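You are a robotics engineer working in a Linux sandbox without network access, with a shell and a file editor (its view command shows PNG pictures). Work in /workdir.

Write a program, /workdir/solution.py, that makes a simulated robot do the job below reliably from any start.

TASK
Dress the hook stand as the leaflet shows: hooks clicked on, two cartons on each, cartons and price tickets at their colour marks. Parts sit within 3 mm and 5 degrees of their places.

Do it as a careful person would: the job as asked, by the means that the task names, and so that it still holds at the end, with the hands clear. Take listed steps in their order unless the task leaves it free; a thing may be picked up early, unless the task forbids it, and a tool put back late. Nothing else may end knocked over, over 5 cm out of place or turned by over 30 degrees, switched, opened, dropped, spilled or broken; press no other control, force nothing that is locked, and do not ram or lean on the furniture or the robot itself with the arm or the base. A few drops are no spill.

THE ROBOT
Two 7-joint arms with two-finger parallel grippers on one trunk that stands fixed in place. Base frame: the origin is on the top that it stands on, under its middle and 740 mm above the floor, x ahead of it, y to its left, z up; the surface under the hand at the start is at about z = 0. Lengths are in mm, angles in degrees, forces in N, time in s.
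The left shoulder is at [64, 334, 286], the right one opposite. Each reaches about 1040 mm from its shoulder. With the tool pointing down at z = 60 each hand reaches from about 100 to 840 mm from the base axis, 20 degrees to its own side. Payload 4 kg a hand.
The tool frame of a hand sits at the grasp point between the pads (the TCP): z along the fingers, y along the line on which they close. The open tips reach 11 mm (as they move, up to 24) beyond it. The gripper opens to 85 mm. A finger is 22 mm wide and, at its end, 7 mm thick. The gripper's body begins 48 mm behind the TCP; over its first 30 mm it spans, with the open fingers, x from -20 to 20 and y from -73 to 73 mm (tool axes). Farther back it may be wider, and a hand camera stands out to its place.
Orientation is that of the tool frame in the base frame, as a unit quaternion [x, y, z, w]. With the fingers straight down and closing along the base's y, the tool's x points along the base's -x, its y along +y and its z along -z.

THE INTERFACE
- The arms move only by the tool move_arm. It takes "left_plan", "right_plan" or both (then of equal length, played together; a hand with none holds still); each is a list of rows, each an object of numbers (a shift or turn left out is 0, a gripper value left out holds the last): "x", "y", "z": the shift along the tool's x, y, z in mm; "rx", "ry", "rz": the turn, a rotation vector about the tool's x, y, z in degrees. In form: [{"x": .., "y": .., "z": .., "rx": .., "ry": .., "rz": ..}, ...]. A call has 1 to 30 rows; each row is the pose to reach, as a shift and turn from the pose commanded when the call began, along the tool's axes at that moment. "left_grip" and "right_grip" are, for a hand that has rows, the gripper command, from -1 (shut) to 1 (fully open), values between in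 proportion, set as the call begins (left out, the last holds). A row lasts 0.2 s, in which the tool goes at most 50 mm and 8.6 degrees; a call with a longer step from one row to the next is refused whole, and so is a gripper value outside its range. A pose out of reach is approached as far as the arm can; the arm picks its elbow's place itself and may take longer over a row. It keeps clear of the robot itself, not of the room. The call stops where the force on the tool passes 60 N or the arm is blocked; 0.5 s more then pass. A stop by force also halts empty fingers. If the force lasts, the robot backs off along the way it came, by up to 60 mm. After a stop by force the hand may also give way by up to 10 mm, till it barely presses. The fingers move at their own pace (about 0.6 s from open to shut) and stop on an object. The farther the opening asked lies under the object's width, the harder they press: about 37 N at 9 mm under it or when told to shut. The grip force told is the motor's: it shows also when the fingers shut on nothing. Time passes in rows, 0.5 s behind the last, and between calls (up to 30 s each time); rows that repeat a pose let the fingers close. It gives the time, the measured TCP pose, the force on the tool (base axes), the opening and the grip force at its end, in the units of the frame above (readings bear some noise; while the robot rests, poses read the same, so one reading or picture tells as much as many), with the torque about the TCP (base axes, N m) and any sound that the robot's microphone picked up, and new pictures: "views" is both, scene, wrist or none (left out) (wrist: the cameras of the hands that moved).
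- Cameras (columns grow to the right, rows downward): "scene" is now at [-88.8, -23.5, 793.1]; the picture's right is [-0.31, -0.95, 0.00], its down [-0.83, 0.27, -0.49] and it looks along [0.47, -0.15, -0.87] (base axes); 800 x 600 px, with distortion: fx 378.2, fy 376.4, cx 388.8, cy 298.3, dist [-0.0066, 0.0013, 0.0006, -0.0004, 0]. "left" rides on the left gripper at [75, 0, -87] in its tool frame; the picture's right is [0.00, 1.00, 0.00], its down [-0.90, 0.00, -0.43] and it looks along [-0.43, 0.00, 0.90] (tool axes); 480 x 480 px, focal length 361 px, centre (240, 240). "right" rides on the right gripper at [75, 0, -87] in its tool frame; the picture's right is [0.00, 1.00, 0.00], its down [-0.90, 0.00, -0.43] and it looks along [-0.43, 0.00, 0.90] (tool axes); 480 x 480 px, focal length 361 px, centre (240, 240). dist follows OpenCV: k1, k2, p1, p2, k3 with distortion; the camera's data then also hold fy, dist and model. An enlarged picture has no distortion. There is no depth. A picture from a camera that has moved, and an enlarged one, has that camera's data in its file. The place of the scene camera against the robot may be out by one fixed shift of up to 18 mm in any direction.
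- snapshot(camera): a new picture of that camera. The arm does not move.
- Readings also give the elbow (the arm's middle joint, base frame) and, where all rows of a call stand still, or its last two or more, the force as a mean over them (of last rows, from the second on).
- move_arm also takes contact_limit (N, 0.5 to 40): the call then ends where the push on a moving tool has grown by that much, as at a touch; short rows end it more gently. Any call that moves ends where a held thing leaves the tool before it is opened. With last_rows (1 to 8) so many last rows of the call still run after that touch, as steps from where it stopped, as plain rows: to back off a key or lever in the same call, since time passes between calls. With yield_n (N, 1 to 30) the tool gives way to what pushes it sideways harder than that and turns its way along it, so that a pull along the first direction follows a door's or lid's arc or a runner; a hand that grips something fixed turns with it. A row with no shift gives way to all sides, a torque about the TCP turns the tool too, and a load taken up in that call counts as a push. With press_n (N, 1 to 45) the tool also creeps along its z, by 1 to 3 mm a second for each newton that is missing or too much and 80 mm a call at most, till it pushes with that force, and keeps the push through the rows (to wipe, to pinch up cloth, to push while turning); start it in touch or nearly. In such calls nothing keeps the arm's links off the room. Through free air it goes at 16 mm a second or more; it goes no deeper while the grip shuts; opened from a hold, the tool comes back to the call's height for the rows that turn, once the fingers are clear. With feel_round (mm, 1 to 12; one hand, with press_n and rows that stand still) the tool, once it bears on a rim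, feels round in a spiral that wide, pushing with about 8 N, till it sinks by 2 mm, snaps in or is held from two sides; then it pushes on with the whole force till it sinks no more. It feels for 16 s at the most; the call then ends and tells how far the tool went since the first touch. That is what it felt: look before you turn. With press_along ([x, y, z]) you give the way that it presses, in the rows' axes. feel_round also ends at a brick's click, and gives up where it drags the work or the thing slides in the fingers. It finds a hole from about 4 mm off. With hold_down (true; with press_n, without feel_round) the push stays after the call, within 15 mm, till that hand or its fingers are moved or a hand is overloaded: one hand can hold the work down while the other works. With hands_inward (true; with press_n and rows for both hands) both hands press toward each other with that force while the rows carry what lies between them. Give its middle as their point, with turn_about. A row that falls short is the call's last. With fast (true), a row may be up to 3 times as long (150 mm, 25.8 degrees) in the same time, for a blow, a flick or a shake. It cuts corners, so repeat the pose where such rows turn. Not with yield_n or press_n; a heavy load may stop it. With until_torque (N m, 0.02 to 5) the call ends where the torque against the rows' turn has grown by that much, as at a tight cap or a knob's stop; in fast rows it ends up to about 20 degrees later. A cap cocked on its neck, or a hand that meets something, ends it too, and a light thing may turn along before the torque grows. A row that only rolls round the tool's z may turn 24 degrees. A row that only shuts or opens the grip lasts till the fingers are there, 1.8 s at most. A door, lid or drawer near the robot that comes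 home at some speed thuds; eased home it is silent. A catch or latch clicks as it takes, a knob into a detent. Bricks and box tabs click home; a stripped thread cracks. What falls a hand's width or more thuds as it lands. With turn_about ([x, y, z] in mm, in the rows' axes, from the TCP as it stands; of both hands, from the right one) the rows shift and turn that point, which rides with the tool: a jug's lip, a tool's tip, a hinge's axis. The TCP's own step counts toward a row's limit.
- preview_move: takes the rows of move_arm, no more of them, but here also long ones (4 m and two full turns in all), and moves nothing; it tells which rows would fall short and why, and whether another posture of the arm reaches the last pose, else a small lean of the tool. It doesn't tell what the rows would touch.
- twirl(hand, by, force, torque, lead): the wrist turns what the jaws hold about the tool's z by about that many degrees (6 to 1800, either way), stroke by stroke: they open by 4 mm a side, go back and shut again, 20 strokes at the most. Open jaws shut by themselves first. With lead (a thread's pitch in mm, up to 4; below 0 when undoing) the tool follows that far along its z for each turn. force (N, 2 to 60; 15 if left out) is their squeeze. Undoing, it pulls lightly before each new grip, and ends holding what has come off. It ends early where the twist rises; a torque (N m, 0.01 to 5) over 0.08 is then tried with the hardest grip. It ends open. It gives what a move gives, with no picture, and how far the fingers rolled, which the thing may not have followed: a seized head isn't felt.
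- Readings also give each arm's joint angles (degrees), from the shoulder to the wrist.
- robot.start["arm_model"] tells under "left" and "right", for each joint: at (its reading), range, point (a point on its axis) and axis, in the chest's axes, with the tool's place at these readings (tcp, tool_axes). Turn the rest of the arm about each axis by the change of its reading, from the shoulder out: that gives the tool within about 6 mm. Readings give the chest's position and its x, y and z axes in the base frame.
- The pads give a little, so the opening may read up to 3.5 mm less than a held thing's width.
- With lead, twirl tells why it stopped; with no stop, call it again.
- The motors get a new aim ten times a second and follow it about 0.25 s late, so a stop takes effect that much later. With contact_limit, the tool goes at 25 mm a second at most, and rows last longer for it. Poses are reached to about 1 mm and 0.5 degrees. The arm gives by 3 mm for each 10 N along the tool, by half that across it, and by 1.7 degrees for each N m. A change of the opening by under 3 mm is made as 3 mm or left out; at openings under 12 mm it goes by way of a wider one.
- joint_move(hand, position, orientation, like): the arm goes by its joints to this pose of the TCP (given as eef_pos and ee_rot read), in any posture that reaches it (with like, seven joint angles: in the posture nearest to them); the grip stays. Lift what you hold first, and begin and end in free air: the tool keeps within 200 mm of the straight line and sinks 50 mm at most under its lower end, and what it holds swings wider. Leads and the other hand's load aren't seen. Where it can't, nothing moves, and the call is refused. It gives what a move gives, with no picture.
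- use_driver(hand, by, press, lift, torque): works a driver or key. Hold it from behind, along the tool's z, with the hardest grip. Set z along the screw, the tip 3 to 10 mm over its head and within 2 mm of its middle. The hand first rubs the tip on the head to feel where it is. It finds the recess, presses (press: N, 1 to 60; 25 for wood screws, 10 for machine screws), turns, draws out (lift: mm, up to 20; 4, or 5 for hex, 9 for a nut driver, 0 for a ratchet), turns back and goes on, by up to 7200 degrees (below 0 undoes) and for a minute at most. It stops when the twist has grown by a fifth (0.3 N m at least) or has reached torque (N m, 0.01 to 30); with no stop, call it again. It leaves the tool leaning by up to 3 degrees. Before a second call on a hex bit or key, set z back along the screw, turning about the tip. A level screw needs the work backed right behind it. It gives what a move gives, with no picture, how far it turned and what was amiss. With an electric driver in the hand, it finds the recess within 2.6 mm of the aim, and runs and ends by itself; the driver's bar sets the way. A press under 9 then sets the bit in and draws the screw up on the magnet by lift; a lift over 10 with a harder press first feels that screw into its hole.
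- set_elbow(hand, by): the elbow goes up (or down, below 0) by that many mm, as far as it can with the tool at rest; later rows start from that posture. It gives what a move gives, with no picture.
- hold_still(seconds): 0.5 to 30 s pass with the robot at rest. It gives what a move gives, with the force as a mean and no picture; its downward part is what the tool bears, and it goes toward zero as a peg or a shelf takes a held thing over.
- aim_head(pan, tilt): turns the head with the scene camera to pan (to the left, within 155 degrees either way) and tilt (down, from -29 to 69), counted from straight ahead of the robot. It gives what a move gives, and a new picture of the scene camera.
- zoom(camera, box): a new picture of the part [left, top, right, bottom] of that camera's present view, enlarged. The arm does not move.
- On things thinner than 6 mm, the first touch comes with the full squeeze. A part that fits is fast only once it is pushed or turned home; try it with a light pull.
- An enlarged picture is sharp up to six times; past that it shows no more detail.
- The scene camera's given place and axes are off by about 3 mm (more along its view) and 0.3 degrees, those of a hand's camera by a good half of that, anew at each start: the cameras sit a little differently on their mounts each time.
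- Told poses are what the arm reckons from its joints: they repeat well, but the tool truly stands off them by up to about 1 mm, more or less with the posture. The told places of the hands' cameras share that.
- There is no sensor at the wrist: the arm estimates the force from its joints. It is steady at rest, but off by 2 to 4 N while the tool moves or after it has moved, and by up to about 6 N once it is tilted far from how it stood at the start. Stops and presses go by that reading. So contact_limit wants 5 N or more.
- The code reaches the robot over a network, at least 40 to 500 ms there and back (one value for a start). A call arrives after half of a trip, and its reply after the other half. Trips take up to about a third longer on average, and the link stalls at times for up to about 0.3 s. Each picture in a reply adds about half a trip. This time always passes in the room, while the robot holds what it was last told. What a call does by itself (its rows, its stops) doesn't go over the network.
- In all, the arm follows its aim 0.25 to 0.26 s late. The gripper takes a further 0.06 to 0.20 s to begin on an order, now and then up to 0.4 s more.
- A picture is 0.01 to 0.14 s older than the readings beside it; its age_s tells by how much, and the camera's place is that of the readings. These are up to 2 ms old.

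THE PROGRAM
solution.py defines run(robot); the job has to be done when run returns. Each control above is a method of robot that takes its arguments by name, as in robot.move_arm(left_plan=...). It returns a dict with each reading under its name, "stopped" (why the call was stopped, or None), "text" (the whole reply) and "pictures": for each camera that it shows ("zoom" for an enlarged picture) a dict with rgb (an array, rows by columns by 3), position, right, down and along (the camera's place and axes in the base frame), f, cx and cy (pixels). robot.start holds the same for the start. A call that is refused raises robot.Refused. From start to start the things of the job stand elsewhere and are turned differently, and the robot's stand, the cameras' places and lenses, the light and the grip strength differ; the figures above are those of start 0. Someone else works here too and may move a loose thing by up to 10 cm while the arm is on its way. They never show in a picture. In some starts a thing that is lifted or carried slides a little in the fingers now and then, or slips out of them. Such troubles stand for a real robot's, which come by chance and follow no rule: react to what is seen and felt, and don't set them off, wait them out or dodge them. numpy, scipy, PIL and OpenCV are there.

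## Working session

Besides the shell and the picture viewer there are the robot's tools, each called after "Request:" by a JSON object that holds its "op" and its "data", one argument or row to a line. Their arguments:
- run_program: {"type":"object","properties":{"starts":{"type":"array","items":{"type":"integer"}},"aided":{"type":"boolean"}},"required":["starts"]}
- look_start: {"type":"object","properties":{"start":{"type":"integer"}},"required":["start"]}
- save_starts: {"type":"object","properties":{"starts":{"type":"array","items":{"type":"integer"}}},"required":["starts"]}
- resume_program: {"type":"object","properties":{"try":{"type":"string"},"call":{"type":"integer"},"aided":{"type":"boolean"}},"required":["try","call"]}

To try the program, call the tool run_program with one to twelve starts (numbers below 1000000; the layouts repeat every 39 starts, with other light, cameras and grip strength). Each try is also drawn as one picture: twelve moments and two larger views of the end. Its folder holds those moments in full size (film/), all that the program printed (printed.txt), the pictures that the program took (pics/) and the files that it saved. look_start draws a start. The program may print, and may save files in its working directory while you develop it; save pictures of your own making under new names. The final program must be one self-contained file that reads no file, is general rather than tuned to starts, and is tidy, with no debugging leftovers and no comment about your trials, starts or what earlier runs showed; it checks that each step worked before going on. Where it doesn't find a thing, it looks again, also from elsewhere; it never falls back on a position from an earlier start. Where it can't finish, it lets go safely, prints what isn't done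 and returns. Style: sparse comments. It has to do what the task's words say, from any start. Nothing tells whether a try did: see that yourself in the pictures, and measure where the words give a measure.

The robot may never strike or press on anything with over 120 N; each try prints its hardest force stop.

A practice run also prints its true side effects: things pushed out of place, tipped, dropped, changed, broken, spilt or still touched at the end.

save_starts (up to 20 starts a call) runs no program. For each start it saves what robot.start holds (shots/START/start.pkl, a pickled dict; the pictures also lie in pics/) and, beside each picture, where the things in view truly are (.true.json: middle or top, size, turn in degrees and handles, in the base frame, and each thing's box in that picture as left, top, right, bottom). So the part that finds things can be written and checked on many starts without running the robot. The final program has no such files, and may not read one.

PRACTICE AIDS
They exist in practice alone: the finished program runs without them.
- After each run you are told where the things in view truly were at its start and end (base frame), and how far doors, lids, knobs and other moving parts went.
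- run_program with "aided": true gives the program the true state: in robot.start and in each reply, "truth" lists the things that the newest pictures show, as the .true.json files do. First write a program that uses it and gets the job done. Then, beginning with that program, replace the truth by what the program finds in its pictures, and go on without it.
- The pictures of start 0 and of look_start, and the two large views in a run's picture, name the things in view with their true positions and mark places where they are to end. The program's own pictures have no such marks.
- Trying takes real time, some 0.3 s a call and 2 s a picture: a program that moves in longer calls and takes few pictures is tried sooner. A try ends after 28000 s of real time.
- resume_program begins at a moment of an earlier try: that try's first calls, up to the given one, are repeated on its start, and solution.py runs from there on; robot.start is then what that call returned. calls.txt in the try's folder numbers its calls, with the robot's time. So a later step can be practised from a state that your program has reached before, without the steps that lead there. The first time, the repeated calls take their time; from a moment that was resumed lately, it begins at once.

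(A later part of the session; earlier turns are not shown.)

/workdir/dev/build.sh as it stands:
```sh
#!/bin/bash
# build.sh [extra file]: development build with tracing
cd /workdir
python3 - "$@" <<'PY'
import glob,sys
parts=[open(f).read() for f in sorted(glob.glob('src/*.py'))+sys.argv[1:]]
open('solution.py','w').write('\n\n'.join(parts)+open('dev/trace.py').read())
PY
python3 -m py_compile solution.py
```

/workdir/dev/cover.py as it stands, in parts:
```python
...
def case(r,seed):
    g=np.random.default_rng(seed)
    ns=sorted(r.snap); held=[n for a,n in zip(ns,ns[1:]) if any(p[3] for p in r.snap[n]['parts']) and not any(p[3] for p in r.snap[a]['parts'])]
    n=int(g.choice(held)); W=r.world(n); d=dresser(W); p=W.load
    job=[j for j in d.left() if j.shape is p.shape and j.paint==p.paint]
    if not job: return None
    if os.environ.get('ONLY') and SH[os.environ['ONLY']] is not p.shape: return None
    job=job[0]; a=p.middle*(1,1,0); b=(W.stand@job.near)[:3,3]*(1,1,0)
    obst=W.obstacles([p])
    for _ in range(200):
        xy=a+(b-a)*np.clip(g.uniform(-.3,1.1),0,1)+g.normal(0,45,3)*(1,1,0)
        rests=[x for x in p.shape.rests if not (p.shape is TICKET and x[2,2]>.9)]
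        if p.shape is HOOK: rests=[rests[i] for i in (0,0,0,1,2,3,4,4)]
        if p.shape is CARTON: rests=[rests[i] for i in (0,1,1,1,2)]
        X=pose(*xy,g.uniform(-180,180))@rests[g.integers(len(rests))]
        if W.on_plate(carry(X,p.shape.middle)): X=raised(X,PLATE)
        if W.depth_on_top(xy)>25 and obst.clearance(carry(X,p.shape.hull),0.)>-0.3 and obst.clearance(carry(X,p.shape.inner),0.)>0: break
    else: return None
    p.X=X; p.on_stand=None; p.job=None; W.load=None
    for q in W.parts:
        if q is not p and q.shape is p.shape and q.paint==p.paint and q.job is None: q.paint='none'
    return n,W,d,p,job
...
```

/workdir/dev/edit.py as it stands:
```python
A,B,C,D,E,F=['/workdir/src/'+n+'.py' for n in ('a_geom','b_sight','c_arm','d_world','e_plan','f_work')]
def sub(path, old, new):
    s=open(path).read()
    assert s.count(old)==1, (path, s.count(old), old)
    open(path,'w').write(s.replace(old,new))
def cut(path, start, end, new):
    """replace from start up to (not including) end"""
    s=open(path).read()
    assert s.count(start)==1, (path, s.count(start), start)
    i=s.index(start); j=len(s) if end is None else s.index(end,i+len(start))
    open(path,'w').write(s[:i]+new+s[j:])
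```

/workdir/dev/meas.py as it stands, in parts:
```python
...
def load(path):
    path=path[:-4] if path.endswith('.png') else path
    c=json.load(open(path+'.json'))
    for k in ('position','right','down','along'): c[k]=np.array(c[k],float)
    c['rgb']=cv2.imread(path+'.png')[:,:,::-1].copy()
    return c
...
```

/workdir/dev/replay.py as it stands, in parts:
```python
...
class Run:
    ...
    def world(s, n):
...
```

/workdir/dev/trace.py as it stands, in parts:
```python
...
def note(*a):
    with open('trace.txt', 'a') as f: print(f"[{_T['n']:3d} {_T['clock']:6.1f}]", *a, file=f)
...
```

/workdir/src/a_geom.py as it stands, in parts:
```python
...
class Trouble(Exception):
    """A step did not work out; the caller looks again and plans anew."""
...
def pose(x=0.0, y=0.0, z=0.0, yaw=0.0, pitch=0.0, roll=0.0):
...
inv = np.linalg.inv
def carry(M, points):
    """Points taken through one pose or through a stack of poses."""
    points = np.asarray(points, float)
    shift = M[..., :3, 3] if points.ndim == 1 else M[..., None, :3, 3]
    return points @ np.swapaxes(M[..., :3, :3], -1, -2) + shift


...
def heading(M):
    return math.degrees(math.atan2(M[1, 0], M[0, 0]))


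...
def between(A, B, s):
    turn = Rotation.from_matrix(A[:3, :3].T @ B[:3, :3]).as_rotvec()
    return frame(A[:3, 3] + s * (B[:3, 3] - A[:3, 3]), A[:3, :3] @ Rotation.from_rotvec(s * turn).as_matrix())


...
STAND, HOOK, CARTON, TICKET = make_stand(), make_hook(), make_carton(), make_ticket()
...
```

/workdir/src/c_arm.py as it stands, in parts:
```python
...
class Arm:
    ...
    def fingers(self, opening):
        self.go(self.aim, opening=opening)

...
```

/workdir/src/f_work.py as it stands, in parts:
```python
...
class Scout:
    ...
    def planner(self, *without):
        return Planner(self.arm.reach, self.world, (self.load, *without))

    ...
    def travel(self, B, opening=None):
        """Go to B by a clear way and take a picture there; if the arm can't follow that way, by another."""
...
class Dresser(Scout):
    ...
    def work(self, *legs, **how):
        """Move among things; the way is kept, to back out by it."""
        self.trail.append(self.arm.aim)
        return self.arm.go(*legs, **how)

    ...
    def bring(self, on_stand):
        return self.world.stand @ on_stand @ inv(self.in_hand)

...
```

```bash
cd /workdir && for d in runs/018* runs/023* runs/025* runs/026* runs/027* runs/029*; do awk -v d=$(basename $d) -F'[][ ]+' '/=====/{job=$5" "$6" "$7} /  gap /{t=$3; n++} /left the tool/&&/  !/{printf "%s %s grasp#%d dt=%.1f call %d %s\n", d, job, n, $3-t, $2, (index($0,"thud")?"thud":"")} /load/{split($0,a,"["); split(a[3],b,/[],] */); if (b[1]^2+b[2]^2+b[3]^2>16) printf "   %s %s grasp#%d dt=%.1f slide %s\n", d, job, n, $3-t, a[3]}' $d/trace.txt; done | cut -c1-140 | head -70
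```

```text
   018_start1 back red carton grasp#5 dt=3.5 slide -1.3, -0.3, -5.9, -0.0, 1.0, -0.1] 
018_start1 front yellow carton grasp#18 dt=3.6 call 221 thud
018_start1 front yellow carton grasp#27 dt=6.5 call 317 thud
   018_start7 hook at the grasp#3 dt=14.5 slide -0.4, 0.3, 4.6, -0.1, 10.4, 0.4] 
023_start17 hook at the grasp#2 dt=9.0 call 88 
   023_start17 back red carton grasp#5 dt=9.6 slide 0.1, 0.1, -6.1, -0.1, 0.3, 0.1] 
   023_start17 back red carton grasp#5 dt=16.7 slide 0.1, 0.1, -5.4, 0.0, -0.2, 0.1] 
   023_start18 back yellow carton grasp#8 dt=15.9 slide 8.6, 0.1, -0.6, -0.2, -2.4, 0.0] 
   023_start22 blue ticket  grasp#16 dt=3.5 slide -0.1, 5.1, -2.2, -0.2, -0.2, 3.7] 
025_start11 hook at the grasp#1 dt=2.3 call 63 
   025_start13 back blue carton grasp#7 dt=6.0 slide -1.0, 0.1, -4.2, 0.1, 0.9, 0.1] 
   025_start13 back yellow carton grasp#8 dt=11.9 slide -2.1, 0.0, -6.5, -0.0, 1.8, -0.1] 
   025_start13 blue ticket  grasp#15 dt=5.7 slide 0.3, 0.1, -8.6, -0.2, 0.0, 0.4] 
   025_start13 yellow ticket  grasp#16 dt=2.8 slide -5.7, 0.1, 2.1, 1.0, 3.9, -0.5] 
   025_start25 front red carton grasp#9 dt=13.7 slide -0.7, 0.3, -4.7, 0.0, 0.6, 0.2] 
   025_start3 back green carton grasp#6 dt=8.0 slide -0.7, -0.2, -7.1, -0.1, 0.7, -0.2] 
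   025_start3 green ticket  grasp#15 dt=2.7 slide -0.8, 1.3, -4.3, 0.2, 0.4, -0.2] 
025_start3 yellow ticket  grasp#17 dt=9.7 call 382 thud
026_start11 hook at the grasp#1 dt=2.3 call 63 
   026_start11 hook at the grasp#7 dt=2.7 slide -1.7, 0.2, -4.0, -0.1, -7.0, -0.2] 
   026_start11 hook at the grasp#8 dt=8.3 slide 1.3, -0.5, -8.4, 0.3, -6.9, -0.3] 
026_start11 hook at the grasp#8 dt=9.5 call 204 
   026_start11 back green carton grasp#11 dt=6.4 slide -0.8, -0.2, -6.8, 0.0, 0.7, -0.2] 
027_start4 hook at the grasp#4 dt=15.8 call 124 thud
027_start4 hook at the grasp#5 dt=4.3 call 268 thud
   027_start4 hook at the grasp#6 dt=2.7 slide 1.2, 6.6, 0.8, -10.8, 0.0, 1.0] 
   027_start4 hook at the grasp#7 dt=2.7 slide 2.9, 2.7, 0.6, -3.3, -0.3, -0.3] 
   027_start4 hook at the grasp#8 dt=3.0 slide 5.8, 0.8, 0.8, -1.8, -0.3, -0.1] 
   027_start4 hook at the grasp#10 dt=2.8 slide 2.0, 4.7, 0.3, -4.8, -0.4, -0.4] 
   027_start4 hook at the grasp#11 dt=23.7 slide 2.0, -11.3, -0.9, 10.7, 0.5, -1.3] 
029_start4 hook at the grasp#4 dt=15.8 call 124 thud
   029_start4 hook at the grasp#5 dt=3.8 slide 9.3, 0.4, 14.8, 0.2, 0.6, -0.1] 
029_start4 hook at the grasp#6 dt=9.0 call 194 thud
   029_start4 hook at the grasp#8 dt=16.9 slide 0.1, 2.1, -5.3, -0.3, -1.4, 0.0] 
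   029_start4 back blue carton grasp#28 dt=10.5 slide -1.6, -0.5, -6.3, -0.0, 1.9, -0.4] 
029_start4 back blue carton grasp#40 dt=6.2 call 858 
   029_start4 back yellow carton grasp#51 dt=7.7 slide -0.5, -0.2, -4.6, 0.1, 0.8, -0.1] 
029_start4 back green carton grasp#54 dt=10.9 call 1094 
```

```bash
cd /workdir && python3 - <<'E'
import sys; sys.path.insert(0,'dev')
from edit import *
sub('dev/cover.py',"""        rests=[x for""","""        yaw=g.uniform(-180,180)
        if os.environ.get('NEAR'):
            x={HOOK:g.normal(20,55),CARTON:g.uniform(25,150),TICKET:g.normal(110,45)}[p.shape]
            xy=carry(W.stand,(x,job.goal[1,3]+g.normal(0,30),0))*(1,1,0)
            if p.shape is CARTON and g.random()<.5: yaw=heading(W.stand)+g.normal(0,8)
        rests=[x for""")
sub('dev/cover.py',"X=pose(*xy,g.uniform(-180,180))@","X=pose(*xy,yaw)@")
sub('dev/cover.py',"rests=[rests[i] for i in (0,1,1,1,2)]","rests=[rests[i] for i in (0,0,1,1,1,2)]")
E
export OMP_NUM_THREADS=1 OPENBLAS_NUM_THREADS=1 NEAR=1; R="025_start3 025_start13 025_start23 025_start19 025_start24 025_start25 027_start4"; (ONLY=hook timeout 570 python3 dev/cover.py 3000 600 $R > /tmp/cov_a.txt 2>&1 &  ONLY=carton timeout 570 python3 dev/cover.py 4000 600 ${R% *} > /tmp/cov_b.txt 2>&1; wait); wc -l /tmp/cov_a.txt /tmp/cov_b.txt; grep -hE "FAIL" /tmp/cov_a.txt /tmp/cov_b.txt | cut -c1-220; cat /tmp/cov_a.txt /tmp/cov_b.txt | awk '{print $NF}' | sort -n | uniq -c | tr '\n' ';'; grep -c drag /tmp/cov_a.txt /tmp/cov_b.txt
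```

```text
  112 /tmp/cov_a.txt
   86 /tmp/cov_b.txt
  198 total
3028 025_start24 94 hook at the yellow mark [17.6, 56.2, 13.1, 86.0, 5.0, 0.0] edge 228 ['FAIL there is no way to take the part'] 12
3168 025_start24 94 hook at the yellow mark [-20.3, 126.3, 41.4, -68.6, 13.0, 180.0] edge 266 ['drag-49', 'FAIL there is no way to take the part'] 14
3195 025_start19 55 hook at the red mark [-53.0, -160.8, 0.6, 144.0, 5.0, -0.0] edge 309 ['FAIL there is no way to take the part'] 4
3205 027_start4 70 hook at the green mark [27.0, 2.9, 41.5, -96.1, 13.0, -180.0] edge 230 ['drag-54', 'FAIL there is no way to take the part'] 11
4049 025_start25 98 back red carton [32.0, -129.1, 12.6, 78.2, 0.0, 0.0] edge 213 ['FAIL there is no way to take the part'] 8
4171 025_start13 174 front green carton [62.4, 3.7, 11.8, -34.6, 0.0, 0.0] edge 184 ['unhang*20', "FAIL the carton that is in the way can't be taken off"] 15
4180 025_start24 139 back blue carton [53.8, 64.4, 23.3, 52.0, -90.0, 0.0] edge 192 ['drag-44', 'unhang*19', 'FAIL there is no way to take the part'] 15
4192 025_start24 139 back blue carton [28.0, 68.1, 12.3, -1.2, 0.0, 0.0] edge 217 ['unhang*19', 'FAIL there is no way to take the part'] 6
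     18 0;     26 1;     28 2;     21 3;     22 4;     11 5;      9 6;      6 7;     12 8;     10 9;      5 10;      3 11;      4 12;      3 13;      4 14;      7 15;      1 16;      1 17;      2 18;      1 19;      2 20;      1 21;      1 50;/tmp/cov_a.txt:21
/tmp/cov_b.txt:36
```

```bash
cd /workdir && cut -d' ' -f1,4- /tmp/cov_b.txt | cut -c1-170 | sort -t'[' -k2 -n | head -90
```

```text
4055 front green carton [-9.1, -101.8, 23.2, -162.6, -90.0, 0.0] edge 252 ['shift-10', 'fit24'] 4
4119 back green carton [-3.4, -27.0, 38.8, 66.7, -0.0, 90.0] edge 259 ['shift0', 'fit24'] 1
4176 back yellow carton [5.7, 113.3, 22.9, -168.6, -90.0, 0.0] edge 239 ['shift-1', 'fit24'] 2
4061 back green carton [10.6, -40.8, 39.3, 74.7, 0.0, 90.0] edge 232 ['shift0', 'fit24'] 1
4159 front blue carton [13.3, 73.8, 22.8, 132.9, -90.0, 0.0] edge 234 ['drag-42', 'shift-3', 'fit24'] 18
4172 back red carton [14.3, -122.2, 23.3, 130.7, -90.0, 0.0] edge 229 ['shift-4', 'fit24'] 3
4120 front green carton [15.1, 8.7, 23.1, 172.8, -90.0, 0.0] edge 230 ['shift0', 'fit24'] 4
4128 front green carton [16.2, -80.9, 23.1, 156.3, -90.0, 0.0] edge 229 ['drag-53', 'shift-4', 'fit24'] 10
4148 back red carton [18.8, -71.6, 23.3, -169.1, -90.0, 0.0] edge 225 ['shift0', 'fit24'] 2
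4116 back blue carton [23.6, 77.6, 22.8, 124.7, -90.0, 0.0] edge 222 ['drag-45', 'shift-2', 'fit24'] 15
4136 front blue carton [25.6, 105.1, 38.8, 6.1, 0.0, 90.0] edge 219 ['unhang*23', 'unhang*19', 'unhang*20', 'drag-44', 'shift-3', 'fit24'] 12
4046 back red carton [26.0, -163.1, 23.3, -131.1, -90.0, 0.0] edge 218 ['shift-1', 'fit24'] 9
4023 back yellow carton [26.2, 114.3, 11.9, 7.7, 0.0, 0.0] edge 229 ['drag-54', 'fit18'] 5
4192 back blue carton [28.0, 68.1, 12.3, -1.2, 0.0, 0.0] edge 217 ['unhang*19', 'FAIL there is no way to take the part'] 6
4049 back red carton [32.0, -129.1, 12.6, 78.2, 0.0, 0.0] edge 213 ['FAIL there is no way to take the part'] 8
4096 front red carton [32.1, -109.4, 23.0, -128.4, -90.0, 0.0] edge 214 ['shift-10', 'fit24'] 10
4007 front yellow carton [34.9, 123.2, 23.3, -176.0, -90.0, 0.0] edge 208 ['shift0', 'fit24'] 6
4147 front blue carton [35.0, 126.9, 38.8, 4.7, 0.0, 90.0] edge 212 ['drag-42', 'shift0', 'fit24'] 9
4175 front blue carton [35.3, 108.3, 39.3, 8.7, 0.0, 90.0] edge 207 ['unhang*22', 'unhang*19', 'unhang*21', 'drag-45', 'shift-2', 'fit24'] 50
4110 back green carton [35.6, -13.2, 22.9, 113.9, -90.0, 0.0] edge 210 ['drag-49', 'shift-4', 'fit24'] 15
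4179 front yellow carton [38.8, 196.3, 23.0, 85.8, -90.0, 0.0] edge 217 ['drag-41', 'shift-8', 'shift2', 'fit24'] 16
4063 back green carton [40.2, -39.8, 22.9, -103.1, -90.0, 0.0] edge 207 ['drag-45', 'shift-0', 'fit24'] 13
4131 back red carton [41.5, -168.3, 12.1, -73.5, 0.0, 0.0] edge 215 ['shift-9', 'fit24'] 3
4011 back yellow carton [42.7, 109.8, 22.9, -136.8, -90.0, 0.0] edge 213 ['shift-22', 'fit11'] 1
4162 back red carton [44.0, -88.9, 23.5, 87.6, -90.0, 0.0] edge 202 ['drag-49', 'shift0', 'fit24'] 9
4048 front yellow carton [44.3, 180.9, 23.1, 89.4, -90.0, 0.0] edge 201 ['drag-49', 'fit8'] 14
4075 front green carton [50.2, -12.9, 11.8, -152.7, 0.0, 0.0] edge 196 ['drag-48', 'shift-7', 'fit24'] 9
4034 front red carton [50.7, -70.9, 23.0, 96.0, -90.0, 0.0] edge 194 ['drag-43', 'shift2', 'fit24'] 8
4079 front green carton [50.7, -45.6, 39.2, -1.4, 0.0, 90.0] edge 192 ['drag-44', 'shift-7', 'fit24'] 4
4180 back blue carton [53.8, 64.4, 23.3, 52.0, -90.0, 0.0] edge 192 ['drag-44', 'unhang*19', 'FAIL there is no way to take the part'] 15
4082 front yellow carton [54.6, 106.0, 12.0, -2.9, 0.0, 0.0] edge 190 ['unhang*6', 'drag-54', 'shift0', 'fit24'] 21
4085 back red carton [54.8, -120.4, 12.6, 3.2, 0.0, 0.0] edge 190 ['shift-1', 'fit24'] 3
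4182 front green carton [56.0, -117.0, 23.1, -58.1, -90.0, 0.0] edge 189 ['drag-45', 'shift-10', 'shift2', 'fit24'] 7
4026 front red carton [56.8, -213.2, 39.0, 176.5, 0.0, 90.0] edge 188 ['drag-44', 'shift-15', 'shift2', 'fit24'] 6
4170 front green carton [57.0, -79.5, 23.1, -62.1, -90.0, 0.0] edge 188 ['drag-42', 'shift-0', 'fit24'] 19
4183 back green carton [57.7, 17.8, 22.9, 74.6, -90.0, 0.0] edge 189 ['drag-48', 'shift-10', 'shift-3', 'fit24'] 8
4194 back green carton [61.6, 25.4, 38.9, -20.4, 0.0, 90.0] edge 184 ['drag-45', 'shift0', 'fit24'] 4
4137 front yellow carton [61.8, 107.4, 12.0, -54.6, 0.0, 0.0] edge 194 ['drag-55', 'shift0', 'fit24'] 5
4171 front green carton [62.4, 3.7, 11.8, -34.6, 0.0, 0.0] edge 184 ['unhang*20', "FAIL the carton that is in the way can't be taken off"] 15
4181 front blue carton [63.6, 114.7, 23.3, 46.1, -90.0, 0.0] edge 179 ['drag-44', 'shift-10', 'shift2', 'fit24'] 8
4132 front red carton [67.1, -159.1, 12.0, -3.3, 0.0, 0.0] edge 179 ['fit20'] 0
4130 back blue carton [67.7, 35.8, 11.7, 78.3, 0.0, 0.0] edge 177 ['shift0', 'fit24'] 3
4067 front blue carton [68.1, 82.0, 23.3, 66.6, -90.0, 0.0] edge 175 ['drag-44', 'fit5'] 17
4057 front blue carton [69.0, -5.4, 22.8, -91.6, -90.0, 0.0] edge 178 ['drag-47', 'shift-8', 'fit24'] 10
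4117 back red carton [69.0, -125.3, 22.9, -72.6, -90.0, 0.0] edge 177 ['drag-56', 'shift-10', 'shift-0', 'fit24'] 13
4165 front green carton [69.3, -68.7, 11.8, -165.1, 0.0, 0.0] edge 177 ['fit11'] 1
4041 back blue carton [69.8, -22.3, 22.7, -7.3, -90.0, 0.0] edge 186 ['drag-49', 'shift-10', 'fit11'] 9
4088 front green carton [71.5, -41.5, 22.9, 2.1, -90.0, 0.0] edge 173 ['drag-50', 'shift-10', 'shift2', 'fit24'] 7
4015 back blue carton [74.3, 32.4, 22.8, -73.7, -90.0, 0.0] edge 172 ['drag-49', 'shift-5', 'fit24'] 9
4152 front red carton [77.4, -119.1, 23.0, 6.7, -90.0, 0.0] edge 168 ['shift-18', 'shift2', 'fit24'] 2
4108 front green carton [78.9, 4.5, 12.1, -8.6, 0.0, 0.0] edge 167 ['fit21'] 1
4193 front green carton [79.4, -69.9, 12.2, 5.0, 0.0, 0.0] edge 163 ['fit16'] 1
4123 front green carton [80.5, -62.3, 11.8, -24.5, 0.0, 0.0] edge 166 ['shift-17', 'shift-0', 'fit24'] 4
4173 front yellow carton [81.7, 99.1, 12.0, -4.2, 0.0, 0.0] edge 174 ['fit15'] 1
4129 back green carton [81.9, -44.9, 11.9, 178.4, 0.0, 0.0] edge 165 ['fit21'] 0
4098 back blue carton [82.8, 82.0, 38.8, 10.2, 0.0, 90.0] edge 163 ['drag-53', 'shift0', 'fit24'] 7
4054 front green carton [83.0, -65.1, 12.1, 51.9, 0.0, 0.0] edge 163 ['shift-3', 'fit24'] 20
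4115 front green carton [83.0, -77.6, 12.2, -16.9, 0.0, 0.0] edge 160 ['shift-12', 'fit24'] 3
4156 front red carton [83.9, -83.4, 23.0, -2.7, -90.0, 0.0] edge 162 ['shift-11', 'shift2', 'fit24'] 2
4101 back blue carton [86.4, -10.0, 22.7, -4.2, -90.0, 0.0] edge 169 ['shift-12', 'fit11'] 3
4166 front blue carton [86.8, 19.8, 22.8, -3.6, -90.0, 0.0] edge 158 ['drag-53', 'shift-10', 'shift2', 'fit24'] 9
4177 front green carton [87.0, 13.9, 38.8, -42.3, 0.0, 90.0] edge 160 ['drag-47', 'shift-11', 'fit24'] 4
4016 front green carton [89.0, -39.2, 11.9, -2.4, 0.0, 0.0] edge 156 ['fit22'] 0
4190 front green carton [90.3, -100.1, 38.9, 177.8, 0.0, 90.0] edge 154 ['drag-47', 'shift-7', 'fit24'] 4
4030 back red carton [92.2, -111.4, 12.5, 0.7, 0.0, 0.0] edge 154 ['fit22'] 0
4167 front red carton [92.3, -155.2, 23.2, -16.1, -90.0, 0.0] edge 163 ['shift-10', 'fit7'] 4
4125 back green carton [93.4, -112.3, 11.8, -4.2, 0.0, 0.0] edge 162 ['fit22'] 0
4113 front yellow carton [94.4, 148.2, 12.0, -7.5, 0.0, 0.0] edge 161 ['fit22'] 0
4083 back yellow carton [96.1, 107.0, 22.9, -3.6, -90.0, 0.0] edge 159 ['shift-10', 'fit11'] 1
4134 front red carton [96.6, -48.2, 12.0, 9.5, 0.0, 0.0] edge 149 ['fit22'] 0
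4065 front blue carton [97.9, 2.5, 22.8, -12.2, -90.0, 0.0] edge 158 ['drag-55', 'shift-10', 'shift2', 'fit24'] 7
4020 back blue carton [100.5, 70.8, 22.8, 15.3, -90.0, 0.0] edge 145 ['shift-10', 'shift2', 'fit24'] 2
4027 front yellow carton [100.7, 147.4, 22.9, 17.7, -90.0, 0.0] edge 146 ['shift-15', 'shift2', 'fit24'] 3
4032 back green carton [101.5, -37.6, 11.9, -1.4, 0.0, 0.0] edge 144 ['fit23'] 0
4025 front green carton [102.7, -50.1, 23.2, -6.1, -90.0, 0.0] edge 140 ['shift-14', 'shift2', 'fit24'] 2
4066 front red carton [105.4, -97.1, 23.0, 13.3, -90.0, 0.0] edge 141 ['shift-10', 'shift2', 'fit24'] 2
4013 back blue carton [106.1, 3.7, 23.3, -7.0, -90.0, 0.0] edge 137 ['shift-10', 'shift-1', 'fit24'] 3
4091 front yellow carton [108.2, 156.8, 23.3, 6.0, -90.0, 0.0] edge 134 ['shift-10', 'shift2', 'fit24'] 5
4008 front yellow carton [127.8, 173.9, 12.0, -78.9, 0.0, 0.0] edge 118 ['fit24'] 0
4019 front yellow carton [130.2, 204.7, 39.3, 3.2, 0.0, 90.0] edge 112 ['shift-9', 'fit24'] 5
4087 back yellow carton [144.0, 194.0, -0.4, 0.2, 0.0, 0.0] edge 103 ['fit24'] 0
4040 back yellow carton [145.1, 163.1, -0.6, 1.4, 0.0, 0.0] edge 100 ['fit24'] 0
4010 back yellow carton [145.9, 118.8, -0.6, -2.6, 0.0, 0.0] edge 99 ['fit24'] 0
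4106 back yellow carton [147.5, 175.8, 26.4, 2.8, 0.0, 90.0] edge 98 ['drag-55', 'shift-0', 'fit24'] 6
4084 front green carton [148.1, -55.0, 0.1, 2.6, 0.0, 0.0] edge 98 ['fit24'] 0
4142 back yellow carton [148.7, 120.6, -0.6, -6.1, 0.0, 0.0] edge 96 ['fit24'] 0
```

```bash
cd /workdir && cat dev/buildh.sh; cat > dev/at_stand.py <<'E'
# ---- test harness: lets parts fall at the stand
_rng, _had = np.random.default_rng(__SALT__), set()
def _fall(self, where):
    note("HARNESS drop", where, self.load.paint)
    self.arm.fingers(self.arm.gap + 10)
    self.arm.fingers(0.0)
    raise Trouble("harness")
def _approach(self, job):
    global _rng
    if not _had: _rng = np.random.default_rng(__SALT__ + int(abs(self.world.stand[0, 3]) * 10))
    when = None if job.name in _had or _rng.random() > __P__[job.step] else _rng.choice(["gate", "gate", "half", "near"])
    _had.add(job.name)
    if when:
        gate = self.planner().gate(job, inv(self.in_hand))
        self.travel(gate)
        if when != "gate":
            self.work(between(gate, self.bring(job.near), 0.5 if when == "half" else 1.0), step=25)
        _fall(self, when)
    _approach0(self, job)
_approach0, Dresser.approach = Dresser.approach, _approach
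E
cat > dev/builds.sh <<'E'
#!/bin/bash
# builds.sh "(P hook, back, front, ticket)" SALT
cd /workdir; sed -e "s/__P__/$1/; s/__SALT__/$2/g" dev/at_stand.py > /tmp/x_at.py; dev/build.sh /tmp/x_at.py
E
chmod +x dev/builds.sh; dev/builds.sh "(0.5,0.4,0.4,0.3)" 1; cp -r src /tmp/src_030
```

```text
#!/bin/bash
# buildh.sh "(hook,carton,ticket rates)" SALT
cd /workdir; sed -e "s/__RATE__/$1/; s/__SALT__/$2/" dev/drop.py > /tmp/drop_h.py; dev/build.sh /tmp/drop_h.py
```

Request:
{"op": "run_program", "data": {
  "starts": [3,13,23,24],
  "aided": true
}}

```text
start 3: the program ran to its end; ended at 1275 s after 725 calls; force stops 0; side effects: none; picture: runs/030_start3/film.png
truly, at the start (base frame, mm): plaster carton middle [429.0, -609.0, 49.0], turned 21.0 degrees; plaster carton middle [237.0, 52.0, 49.0], turned -66.0 degrees; plaster ticket middle [153.0, -140.0, 27.0], turned 77.0 degrees; floss carton middle [481.0, 64.0, 49.0], turned -101.0 degrees; floss carton middle [293.0, -656.0, 49.0], turned -164.0 degrees; floss ticket middle [223.0, -156.0, 27.0], turned 77.0 degrees; bud carton middle [417.0, -731.0, 49.0], turned 11.0 degrees; bud carton middle [299.0, 73.0, 49.0], turned 110.0 degrees; bud ticket middle [118.0, -131.0, 27.0], turned 77.0 degrees; hair tie carton middle [457.0, 181.0, 49.0], turned -19.0 degrees; hair tie carton middle [351.0, -578.0, 49.0], turned 91.0 degrees; hair tie ticket middle [188.0, -148.0, 27.0], turned 77.0 degrees; loop hook middle [466.0, -547.0, 11.0], turned 104.0 degrees; loop hook middle [273.0, -548.0, 11.0], turned 73.0 degrees; loop hook middle [372.0, -37.0, 11.0], turned 61.0 degrees; hook stand middle [355.0, -300.0, 90.0], turned 90.0 degrees
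truly, at the end (base frame, mm): plaster carton middle [237.0, 52.0, 49.0], turned -66.0 degrees; plaster ticket middle [153.0, -140.0, 27.0], turned 77.0 degrees; floss carton middle [481.0, 64.0, 49.0], turned -101.0 degrees; floss carton middle [293.0, -656.0, 49.0], turned -164.0 degrees; floss ticket middle [223.0, -156.0, 27.0], turned 77.0 degrees; bud carton middle [417.0, -731.0, 49.0], turned 11.0 degrees; bud carton middle [299.0, 73.0, 49.0], turned 110.0 degrees; bud ticket middle [118.0, -131.0, 27.0], turned 77.0 degrees; hair tie carton middle [457.0, 181.0, 49.0], turned -19.0 degrees; hair tie ticket middle [188.0, -148.0, 27.0], turned 77.0 degrees; loop hook middle [344.0, -343.0, 165.0], turned 90.0 degrees; loop hook middle [108.0, 138.0, 11.0], turned 90.0 degrees; loop hook middle [344.0, -172.0, 165.0], turned 89.0 degrees; ticket holder middle [171.0, -144.0, 8.0], turned 77.0 degrees
Stopped: the hook at the blue mark can't be fitted.
Not done: hook at the blue mark, back red carton, back green carton, back blue carton, back yellow carton, front red carton, front green carton, front blue carton, front yellow carton, red ticket, green ticket, blue ticket, yellow ticket.
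calls 725 clock 1274.7 cpu 146

start 13: the program ran to its end; ended at 949 s after 472 calls; force stops 0; side effects: none; picture: runs/030_start13/film.png
truly, at the start (base frame, mm): plaster carton middle [487.0, -595.0, 49.0], turned -26.0 degrees; plaster carton middle [446.0, 281.0, 49.0], turned -161.0 degrees; plaster ticket middle [240.0, 35.0, 27.0], turned 101.0 degrees; floss carton middle [460.0, 72.0, 49.0], turned 55.0 degrees; floss carton middle [420.0, -697.0, 49.0], turned 86.0 degrees; floss ticket middle [311.0, 50.0, 27.0], turned 101.0 degrees; bud carton middle [480.0, -688.0, 49.0], turned 16.0 degrees; bud carton middle [241.0, 160.0, 49.0], turned 58.0 degrees; bud ticket middle [205.0, 28.0, 27.0], turned 101.0 degrees; hair tie carton middle [461.0, 189.0, 49.0], turned 113.0 degrees; hair tie carton middle [375.0, -626.0, 49.0], turned 103.0 degrees; hair tie ticket middle [275.0, 42.0, 27.0], turned 101.0 degrees; loop hook middle [463.0, -529.0, 11.0], turned 95.0 degrees; loop hook middle [246.0, -480.0, 11.0], turned 82.0 degrees; loop hook middle [254.0, -577.0, 11.0], turned 123.0 degrees; loop hook middle [480.0, -20.0, 11.0], turned 90.0 degrees
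truly, at the end (base frame, mm): plaster carton middle [446.0, 281.0, 49.0], turned -161.0 degrees; plaster ticket middle [240.0, 35.0, 27.0], turned 101.0 degrees; floss carton middle [460.0, 72.0, 49.0], turned 55.0 degrees; floss carton middle [420.0, -697.0, 49.0], turned 86.0 degrees; floss ticket middle [311.0, 50.0, 27.0], turned 101.0 degrees; bud carton middle [480.0, -688.0, 49.0], turned 16.0 degrees; bud carton middle [241.0, 160.0, 49.0], turned 58.0 degrees; bud ticket middle [205.0, 28.0, 27.0], turned 101.0 degrees; hair tie carton middle [461.0, 189.0, 49.0], turned 113.0 degrees; hair tie carton middle [375.0, -626.0, 49.0], turned 103.0 degrees; hair tie ticket middle [275.0, 42.0, 27.0], turned 101.0 degrees; loop hook middle [386.0, 136.0, 46.0], turned -140.0 degrees; loop hook middle [344.0, -292.0, 165.0], turned 91.0 degrees; loop hook middle [344.0, -379.0, 165.0], turned 91.0 degrees; loop hook middle [344.0, -206.0, 165.0], turned 91.0 degrees; ticket holder middle [258.0, 39.0, 8.0], turned 101.0 degrees
Stopped: the hook at the yellow mark can't be fitted.
Not done: hook at the yellow mark, back red carton, back green carton, back blue carton, back yellow carton, front red carton, front green carton, front blue carton, front yellow carton, red ticket, green ticket, blue ticket, yellow ticket.
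calls 472 clock 948.8 cpu 173

start 23: the program ran to its end; ended at 5423 s after 2951 calls; force stops 0; side effects: none; picture: runs/030_start23/film.png
truly, at the start (base frame, mm): plaster carton middle [423.0, -656.0, 49.0], turned 88.0 degrees; plaster carton middle [295.0, 210.0, 49.0], turned 54.0 degrees; plaster ticket middle [132.0, -9.0, 27.0], turned 55.0 degrees; floss carton middle [445.0, 34.0, 49.0], turned 129.0 degrees; floss ticket middle [191.0, -50.0, 27.0], turned 55.0 degrees; bud carton middle [478.0, -766.0, 49.0], turned -40.0 degrees; bud carton middle [201.0, 113.0, 49.0], turned 103.0 degrees; bud ticket middle [102.0, 11.0, 27.0], turned 55.0 degrees; hair tie carton middle [443.0, 220.0, 49.0], turned -119.0 degrees; hair tie carton middle [379.0, -556.0, 49.0], turned 81.0 degrees; hair tie ticket middle [162.0, -30.0, 27.0], turned 55.0 degrees; loop hook middle [475.0, -489.0, 11.0], turned 109.0 degrees; loop hook middle [239.0, -504.0, 11.0], turned 84.0 degrees; loop hook middle [237.0, -594.0, 11.0], turned 122.0 degrees; loop hook middle [344.0, -15.0, 11.0], turned 104.0 degrees; hook stand middle [355.0, -250.0, 90.0], turned 90.0 degrees
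truly, at the end (base frame, mm): plaster carton middle [359.0, -379.0, 119.0], turned 90.0 degrees; plaster carton middle [330.0, -379.0, 116.0], turned -90.0 degrees; plaster ticket middle [423.0, -379.0, 31.0], turned 90.0 degrees; floss carton middle [260.0, -703.0, 49.0], turned 90.0 degrees; floss carton middle [332.0, -293.0, 116.0], turned 89.0 degrees; floss ticket middle [423.0, -293.0, 31.0], turned 90.0 degrees; bud carton middle [181.0, 139.0, 49.0], turned -89.0 degrees; bud carton middle [300.0, 57.0, 49.0], turned 90.0 degrees; bud ticket middle [423.0, -206.0, 31.0], turned 90.0 degrees; hair tie carton middle [421.0, 58.0, 49.0], turned 89.0 degrees; hair tie carton middle [333.0, -121.0, 117.0], turned 90.0 degrees; hair tie ticket middle [423.0, -121.0, 31.0], turned 89.0 degrees; loop hook middle [344.0, -293.0, 165.0], turned 90.0 degrees; loop hook middle [344.0, -379.0, 165.0], turned 90.0 degrees; loop hook middle [344.0, -121.0, 165.0], turned 90.0 degrees; loop hook middle [344.0, -207.0, 165.0], turned 90.0 degrees
Stopped: the back blue carton can't be fitted.
Not done: back blue carton, front green carton, front blue carton, front yellow carton, blue ticket.
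calls 2951 clock 5423.3 cpu 631

start 24: the program ran to its end; ended at 811 s after 453 calls; force stops 0; side effects: none; picture: runs/030_start24/film.png
truly, at the start (base frame, mm): plaster carton middle [483.0, -637.0, 49.0], turned 68.0 degrees; plaster carton middle [308.0, 161.0, 49.0], turned 126.0 degrees; plaster ticket middle [142.0, -38.0, 27.0], turned 79.0 degrees; floss carton middle [499.0, -17.0, 49.0], turned -36.0 degrees; floss carton middle [253.0, -748.0, 49.0], turned 14.0 degrees; floss ticket middle [213.0, -52.0, 27.0], turned 79.0 degrees; bud carton middle [378.0, -687.0, 49.0], turned 152.0 degrees; bud carton middle [379.0, 69.0, 49.0], turned 70.0 degrees; bud ticket middle [107.0, -31.0, 27.0], turned 79.0 degrees; hair tie carton middle [424.0, 164.0, 49.0], turned -115.0 degrees; hair tie ticket middle [178.0, -45.0, 27.0], turned 79.0 degrees; loop hook middle [490.0, -545.0, 11.0], turned 87.0 degrees; loop hook middle [338.0, -503.0, 11.0], turned 62.0 degrees; loop hook middle [249.0, -577.0, 11.0], turned 97.0 degrees; loop hook middle [363.0, -14.0, 11.0], turned 105.0 degrees; hook stand leaflet middle [52.0, -687.0, 133.0], turned 99.0 degrees
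truly, at the end (base frame, mm): plaster carton middle [332.0, -380.0, 116.0], turned 90.0 degrees; plaster carton middle [360.0, -379.0, 119.0], turned 90.0 degrees; plaster ticket middle [424.0, -379.0, 31.0], turned 90.0 degrees; floss carton middle [332.0, -293.0, 116.0], turned -90.0 degrees; floss carton middle [360.0, -293.0, 119.0], turned 90.0 degrees; floss ticket middle [423.0, -293.0, 31.0], turned -90.0 degrees; bud carton middle [332.0, -207.0, 116.0], turned 90.0 degrees; bud carton middle [360.0, -206.0, 119.0], turned 90.0 degrees; bud ticket middle [423.0, -207.0, 31.0], turned 90.0 degrees; hair tie carton middle [360.0, -122.0, 119.0], turned 89.0 degrees; hair tie carton middle [332.0, -121.0, 116.0], turned -90.0 degrees; hair tie ticket middle [423.0, -121.0, 31.0], turned 91.0 degrees; loop hook middle [344.0, -293.0, 165.0], turned 90.0 degrees; loop hook middle [344.0, -207.0, 165.0], turned 90.0 degrees; loop hook middle [344.0, -120.0, 165.0], turned 91.0 degrees; loop hook middle [344.0, -378.0, 165.0], turned 91.0 degrees
The stand is dressed.
calls 453 clock 811.3 cpu 73
```

```bash
cd /workdir && cat > dev/tr.sh <<'E'
#!/bin/bash
# tr.sh RUN [from] [to]: the main lines of a trace
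awk -F'[][ ]+' -v a=${2:-0} -v b=${3:-99999} '$2>=a && $2<=b' /workdir/runs/$1/trace.txt | grep -E "=====|dropped|made out|TROUBLE|trouble|aside|plan |lost|bear|HARNESS|left the tool|$4xxxx" | grep -v "trouble harness" | sed -E 's/; the commanded.*one//; s/stopped in row [0-9]+ \([a-z]+ hand\): //' | cut -c1-175
E
chmod +x dev/tr.sh; dev/tr.sh 030_start3 | head -75
```

```text
[ 38   80.6] ===== hook at the red mark
[ 38   80.6] plan fit metal [335.6, -16.3, 1.0, -28.9, 5.0, -0.3] 24.0 [0.0, 20.0, 180.0] (52, 2) None
[ 46   97.8] HARNESS drop gate metal
[ 49  101.7] dropped [ 306. -428.    0.]
[ 51  103.3] ===== hook at the red mark
[ 51  103.3] plan fit metal [303.1, -427.3, 163.5, 0.3, 4.8, 2.3] 23.7 [0.0, 20.0, 180.0] (52, 2) None
[ 58  113.0] TROUBLE the part can't be fitted as it is held
[ 66  124.8] ===== hook at the green mark
[ 66  124.8] plan fit metal [269.2, -820.1, 0.6, 0.1, 5.0, 0.0] 24.0 [0.0, 20.0, 180.0] (52, 2) None
[ 75  139.6] HARNESS drop near metal
[ 79  144.2] dropped [ 306. -342.    0.]
[ 81  145.8] ===== hook at the green mark
[ 81  145.8] plan press metal [302.5, -342.0, 152.6, -0.1, 1.2, 0.3] None None None None
[ 84  148.7] TROUBLE the hook doesn't sit on the rail
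[ 85  150.4] ===== hook at the blue mark
[ 85  150.4] plan fit metal [301.8, -342.0, 162.6, 0.3, 1.0, 0.1] 20.6 [0.0, 20.0, 180.0] (52, 2) None
[ 91  157.9] TROUBLE the part can't be fitted as it is held
[101  172.6] ===== hook at the blue mark
[101  172.6] plan fit metal [69.2, 140.0, 0.6, 0.1, 5.0, 0.0] 24.0 [0.0, 20.0, 180.0] (52, 2) None
[109  185.0]   ! the held thing left the tool ['heard: thud']
[109  185.0] trouble the held thing left the tool
[110  186.6] dropped [135. -67.   0.]
[110  186.6] ===== hook at the yellow mark
[118  200.7]   made out 284 metal [104.9, -2.4, 0.2, 17.7, 4.8, 0.7]
[118  200.7] plan fit metal [234.3, -535.6, -0.1, -16.3, 4.8, 0.1] 21.5 [0.0, 7.5, 180.0] (52, 2) None
[130  222.0] HARNESS drop gate metal
[133  225.7] dropped [ 305. -169.    0.]
[135  227.4] ===== hook at the yellow mark
[171  295.0]   made out 284 metal [327.7, -246.7, 28.0, -72.7, 4.9, 92.0]
[171  295.0] plan shift metal [327.7, -246.7, 28.0, -72.7, 4.9, 92.0] -9.6 [-90.0, 56.0, 0.0] (36.3, 4) [411.3, -16.4, 15.5, -154.9, 4.0, 90.0]
[186  323.7] plan fit metal [104.9, -2.4, 0.2, 17.7, 4.8, 0.7] 21.5 [0.0, 12.5, 180.0] (52, 2) None
[202  349.7] ===== hook at the red mark
[202  349.7] plan fit metal [426.4, -554.7, 0.6, 14.1, 5.1, 0.4] 9.1 [0.0, 35.0, 180.0] (40, 2) None
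[218  378.4] ===== hook at the green mark
[218  378.4] plan shift metal [410.4, -16.4, 15.5, -154.1, 4.0, 89.9] -1.0 [90.0, 52.0, 180.0] (36.3, 2) [407.9, -7.0, 0.6, -154.9, 5.0, 0.0]
[229  400.5] TROUBLE there is no room to set the part down
[237  413.6] ===== hook at the green mark
[237  413.6] plan shift metal [411.3, -16.4, 15.5, -154.9, 4.0, 90.0] -1.2 [90.0, 52.0, 180.0] (36.3, 2) [407.9, -7.0, 0.6, -154.9, 5.0, 0.0]
[246  430.5] TROUBLE there is no room to set the part down
[254  444.0] ===== hook at the blue mark
[254  444.0] plan shift metal [411.3, -16.4, 15.5, -154.9, 4.0, 90.0] -1.2 [90.0, 52.0, 180.0] (36.3, 2) [407.9, -7.0, 0.6, -154.9, 5.0, 0.0]
[263  461.1] TROUBLE there is no room to set the part down
[271  474.2] ===== hook at the blue mark
[271  474.2] plan shift metal [411.3, -16.4, 15.5, -154.9, 4.0, 90.0] -1.2 [90.0, 52.0, 180.0] (36.3, 2) [407.9, -7.0, 0.6, -154.9, 5.0, 0.0]
[280  491.1] TROUBLE there is no room to set the part down
[288  504.2] ===== hook at the green mark
[288  504.2] plan shift metal [411.3, -16.4, 15.5, -154.9, 4.0, 90.0] -1.2 [90.0, 52.0, 180.0] (36.3, 2) [407.9, -7.0, 0.6, -154.9, 5.0, 0.0]
[297  520.8] TROUBLE there is no room to set the part down
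[305  534.0] ===== hook at the green mark
[305  534.0] plan shift metal [411.3, -16.4, 15.5, -154.9, 4.0, 90.0] -1.2 [90.0, 52.0, 180.0] (36.3, 2) [407.9, -7.0, 0.6, -154.9, 5.0, 0.0]
[314  551.1] TROUBLE there is no room to set the part down
[322  564.1] ===== hook at the blue mark
[322  564.1] plan shift metal [411.3, -16.4, 15.5, -154.9, 4.0, 90.0] -1.2 [90.0, 52.0, 180.0] (36.3, 2) [407.9, -7.0, 0.6, -154.9, 5.0, 0.0]
[332  581.9] TROUBLE there is no room to set the part down
[340  594.7] ===== hook at the blue mark
[340  594.7] plan shift metal [411.3, -16.4, 15.5, -154.9, 4.0, 90.0] -1.2 [90.0, 52.0, 180.0] (36.3, 2) [407.9, -7.0, 0.6, -154.9, 5.0, 0.0]
[349  611.6] TROUBLE there is no room to set the part down
[357  624.7] ===== hook at the green mark
[357  624.7] plan shift metal [411.3, -16.4, 15.5, -154.9, 4.0, 90.0] -1.2 [90.0, 52.0, 180.0] (36.3, 2) [407.9, -7.0, 0.6, -154.9, 5.0, 0.0]
[366  641.4] TROUBLE there is no room to set the part down
[374  654.6] ===== hook at the green mark
[374  654.6] plan shift metal [411.3, -16.4, 15.5, -154.9, 4.0, 90.0] -1.2 [90.0, 52.0, 180.0] (36.3, 2) [407.9, -7.0, 0.6, -154.9, 5.0, 0.0]
[384  672.6] TROUBLE there is no room to set the part down
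[392  685.8] ===== hook at the blue mark
[392  685.8] plan shift metal [411.3, -16.4, 15.5, -154.9, 4.0, 90.0] -1.2 [90.0, 52.0, 180.0] (36.3, 2) [407.9, -7.0, 0.6, -154.9, 5.0, 0.0]
[401  702.6] TROUBLE there is no room to set the part down
[409  715.5] ===== hook at the blue mark
[409  715.5] plan shift metal [411.3, -16.4, 15.5, -154.9, 4.0, 90.0] -1.2 [90.0, 52.0, 180.0] (36.3, 2) [407.9, -7.0, 0.6, -154.9, 5.0, 0.0]
[419  733.1] TROUBLE there is no room to set the part down
[427  745.8] ===== hook at the green mark
[427  745.8] plan shift metal [411.3, -16.4, 15.5, -154.9, 4.0, 90.0] -1.2 [90.0, 52.0, 180.0] (36.3, 2) [407.9, -7.0, 0.6, -154.9, 5.0, 0.0]
[436  762.6] TROUBLE there is no room to set the part down
[444  775.5] ===== hook at the green mark
[444  775.5] plan shift metal [411.3, -16.4, 15.5, -154.9, 4.0, 90.0] -1.2 [90.0, 52.0, 180.0] (36.3, 2) [407.9, -7.0, 0.6, -154.9, 5.0, 0.0]
[453  792.2] TROUBLE there is no room to set the part down
```

```bash
cd /workdir && dev/tr.sh 030_start13 | head -60
```

```text
[ 22   53.5] ===== hook at the red mark
[ 22   53.5] plan fit metal [218.5, -599.0, 0.0, 33.7, 4.7, 0.3] 24.0 [0.0, 20.0, 180.0] (52, 2) None
[ 36   80.8] HARNESS drop gate metal
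[ 39   84.6] dropped [ 304. -379.    0.]
[ 41   86.3] ===== hook at the red mark
[ 51  101.1]   made out 284 metal [375.6, -378.1, 13.8, -41.1, -6.6, 1.4]
[ 51  101.1] plan fit metal [375.6, -378.1, 13.8, -41.1, -6.6, 1.4] 24.0 [0.0, 20.0, 180.0] (52, 2) None
[ 68  131.0] ===== hook at the green mark
[ 68  131.0] plan fit metal [203.9, -475.0, 0.1, -7.0, 5.0, -0.3] 24.0 [0.0, 20.0, 180.0] (52, 2) None
[ 84  156.4] ===== hook at the blue mark
[ 84  156.4] plan fit metal [438.3, -20.1, -0.7, -0.5, 5.1, -0.2] 22.5 [0.0, 27.5, 180.0] (52, 2) None
[100  181.8] ===== hook at the yellow mark
[100  181.8] plan fit metal [422.4, -533.1, 0.5, 5.3, 5.2, -0.3] 20.5 [0.0, 2.5, 180.0] (52, 2) None
[111  198.5] HARNESS drop near metal
[115  203.0] dropped [ 304. -121.    0.]
[117  204.9] ===== hook at the yellow mark
[136  231.9]   made out 284 metal [304.5, -122.9, 40.2, -178.3, 20.6, 179.5]
[136  231.9] plan shift metal [304.5, -122.9, 40.2, -178.3, 20.6, 179.5] -17.1 [180.0, -52.0, -0.0] (52, 4) [402.6, 0.7, 28.9, -50.0, 13.0, 180.0]
[151  272.2] plan shift metal [402.8, -0.7, 28.9, -50.1, 12.7, -179.9] -8.0 [180.0, 40.0, -0.0] (52, 2) [373.6, 147.7, 7.2, 130.0, -90.0, 0.0]
[165  300.6] plan shift metal [373.6, 147.7, 7.2, 130.0, -90.0, 0.0] 2.0 [-180.0, -41.0, -180.0] (42, 2) [-7.9, 193.0, 0.6, -25.0, 5.0, 0.0]
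[173  316.2] TROUBLE the part is not as it seemed
[174  318.0] ===== hook at the yellow mark
[199  366.6]   made out 284 metal [375.6, 145.5, 6.7, 147.7, -89.8, -17.1]
[199  366.6] plan shift metal [375.6, 145.5, 6.7, 147.7, -89.8, -17.1] 2.0 [-180.0, -41.0, -180.0] (42, 2) [-7.9, 193.0, 0.6, -25.0, 5.0, 0.0]
[201  375.4] TROUBLE the part is not as it seemed
[202  377.1] ===== hook at the yellow mark
[222  413.0]   made out 284 metal [375.6, 145.7, 6.6, 174.2, -89.7, -43.4]
[222  413.0] plan shift metal [375.6, 145.7, 6.6, 174.2, -89.7, -43.4] 2.0 [-180.0, -41.0, -180.0] (42, 2) [-7.9, 193.0, 0.6, -25.0, 5.0, 0.0]
[224  422.9] TROUBLE the part is not as it seemed
[225  424.7] ===== hook at the yellow mark
[250  473.8]   made out 284 metal [375.6, 145.6, 6.6, 154.5, -89.8, -24.1]
[250  473.8] plan shift metal [375.6, 145.6, 6.6, 154.5, -89.8, -24.1] 2.0 [-180.0, -41.0, -180.0] (42, 2) [-7.9, 193.0, 0.6, -25.0, 5.0, 0.0]
[252  483.4] TROUBLE the part is not as it seemed
[253  485.2] ===== hook at the yellow mark
[274  523.7]   made out 284 metal [375.8, 145.8, 6.7, -158.4, -89.5, -71.2]
[274  523.7] plan shift metal [375.8, 145.8, 6.7, -158.4, -89.5, -71.2] 2.0 [-180.0, -41.0, -180.0] (42, 2) [-7.9, 193.0, 0.6, -25.0, 5.0, 0.0]
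[276  533.6] TROUBLE the part is not as it seemed
[277  535.4] ===== hook at the yellow mark
[303  586.2]   made out 284 metal [375.7, 145.5, 6.7, 135.3, -89.7, -4.6]
[303  586.2] plan shift metal [375.7, 145.5, 6.7, 135.3, -89.7, -4.6] 2.0 [-180.0, -41.0, -180.0] (42, 2) [-7.9, 193.0, 0.6, -25.0, 5.0, 0.0]
[305  595.1] TROUBLE the part is not as it seemed
[306  596.8] ===== hook at the yellow mark
[321  626.7]   made out 284 metal [375.7, 145.6, 6.7, -173.1, -89.5, -56.7]
[321  626.7] plan shift metal [375.7, 145.6, 6.7, -173.1, -89.5, -56.7] 2.0 [-180.0, -41.0, -180.0] (42, 2) [72.1, 127.0, 0.6, 25.0, 5.0, 0.0]
[324  634.8] TROUBLE the part is not as it seemed
[325  636.5] ===== hook at the yellow mark
[349  680.5]   made out 284 metal [375.5, 145.7, 6.7, 145.0, -89.8, -14.5]
[349  680.5] plan shift metal [375.5, 145.7, 6.7, 145.0, -89.8, -14.5] 2.0 [-180.0, -41.0, -180.0] (42, 2) [-7.9, 193.0, 0.6, -25.0, 5.0, 0.0]
[351  689.4] TROUBLE the part is not as it seemed
[352  691.2] ===== hook at the yellow mark
[365  714.0]   made out 284 metal [375.5, 145.5, 6.9, 168.8, -89.7, -38.0]
[365  714.0] plan shift metal [375.5, 145.5, 6.9, 168.8, -89.7, -38.0] 2.0 [-180.0, -41.0, -180.0] (42, 2) [72.1, 127.0, 0.6, 25.0, 5.0, 0.0]
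[370  727.2] TROUBLE the part is not as it seemed
[371  729.0] ===== hook at the yellow mark
[387  759.7]   made out 284 metal [375.5, 145.3, 6.7, 169.0, -89.7, -38.0]
[387  759.7] plan shift metal [375.5, 145.3, 6.7, 169.0, -89.7, -38.0] 2.0 [-180.0, -41.0, -180.0] (42, 2) [-7.9, 193.0, 0.6, -25.0, 5.0, 0.0]
[391  774.0] TROUBLE the part is not as it seemed
[392  775.8] ===== hook at the yellow mark
[417  825.0]   made out 284 metal [375.7, 145.4, 6.7, 133.4, -89.8, -3.3]
[417  825.0] plan shift metal [375.7, 145.4, 6.7, 133.4, -89.8, -3.3] 2.0 [-180.0, -41.0, -180.0] (42, 2) [-7.9, 193.0, 0.6, -25.0, 5.0, 0.0]
```

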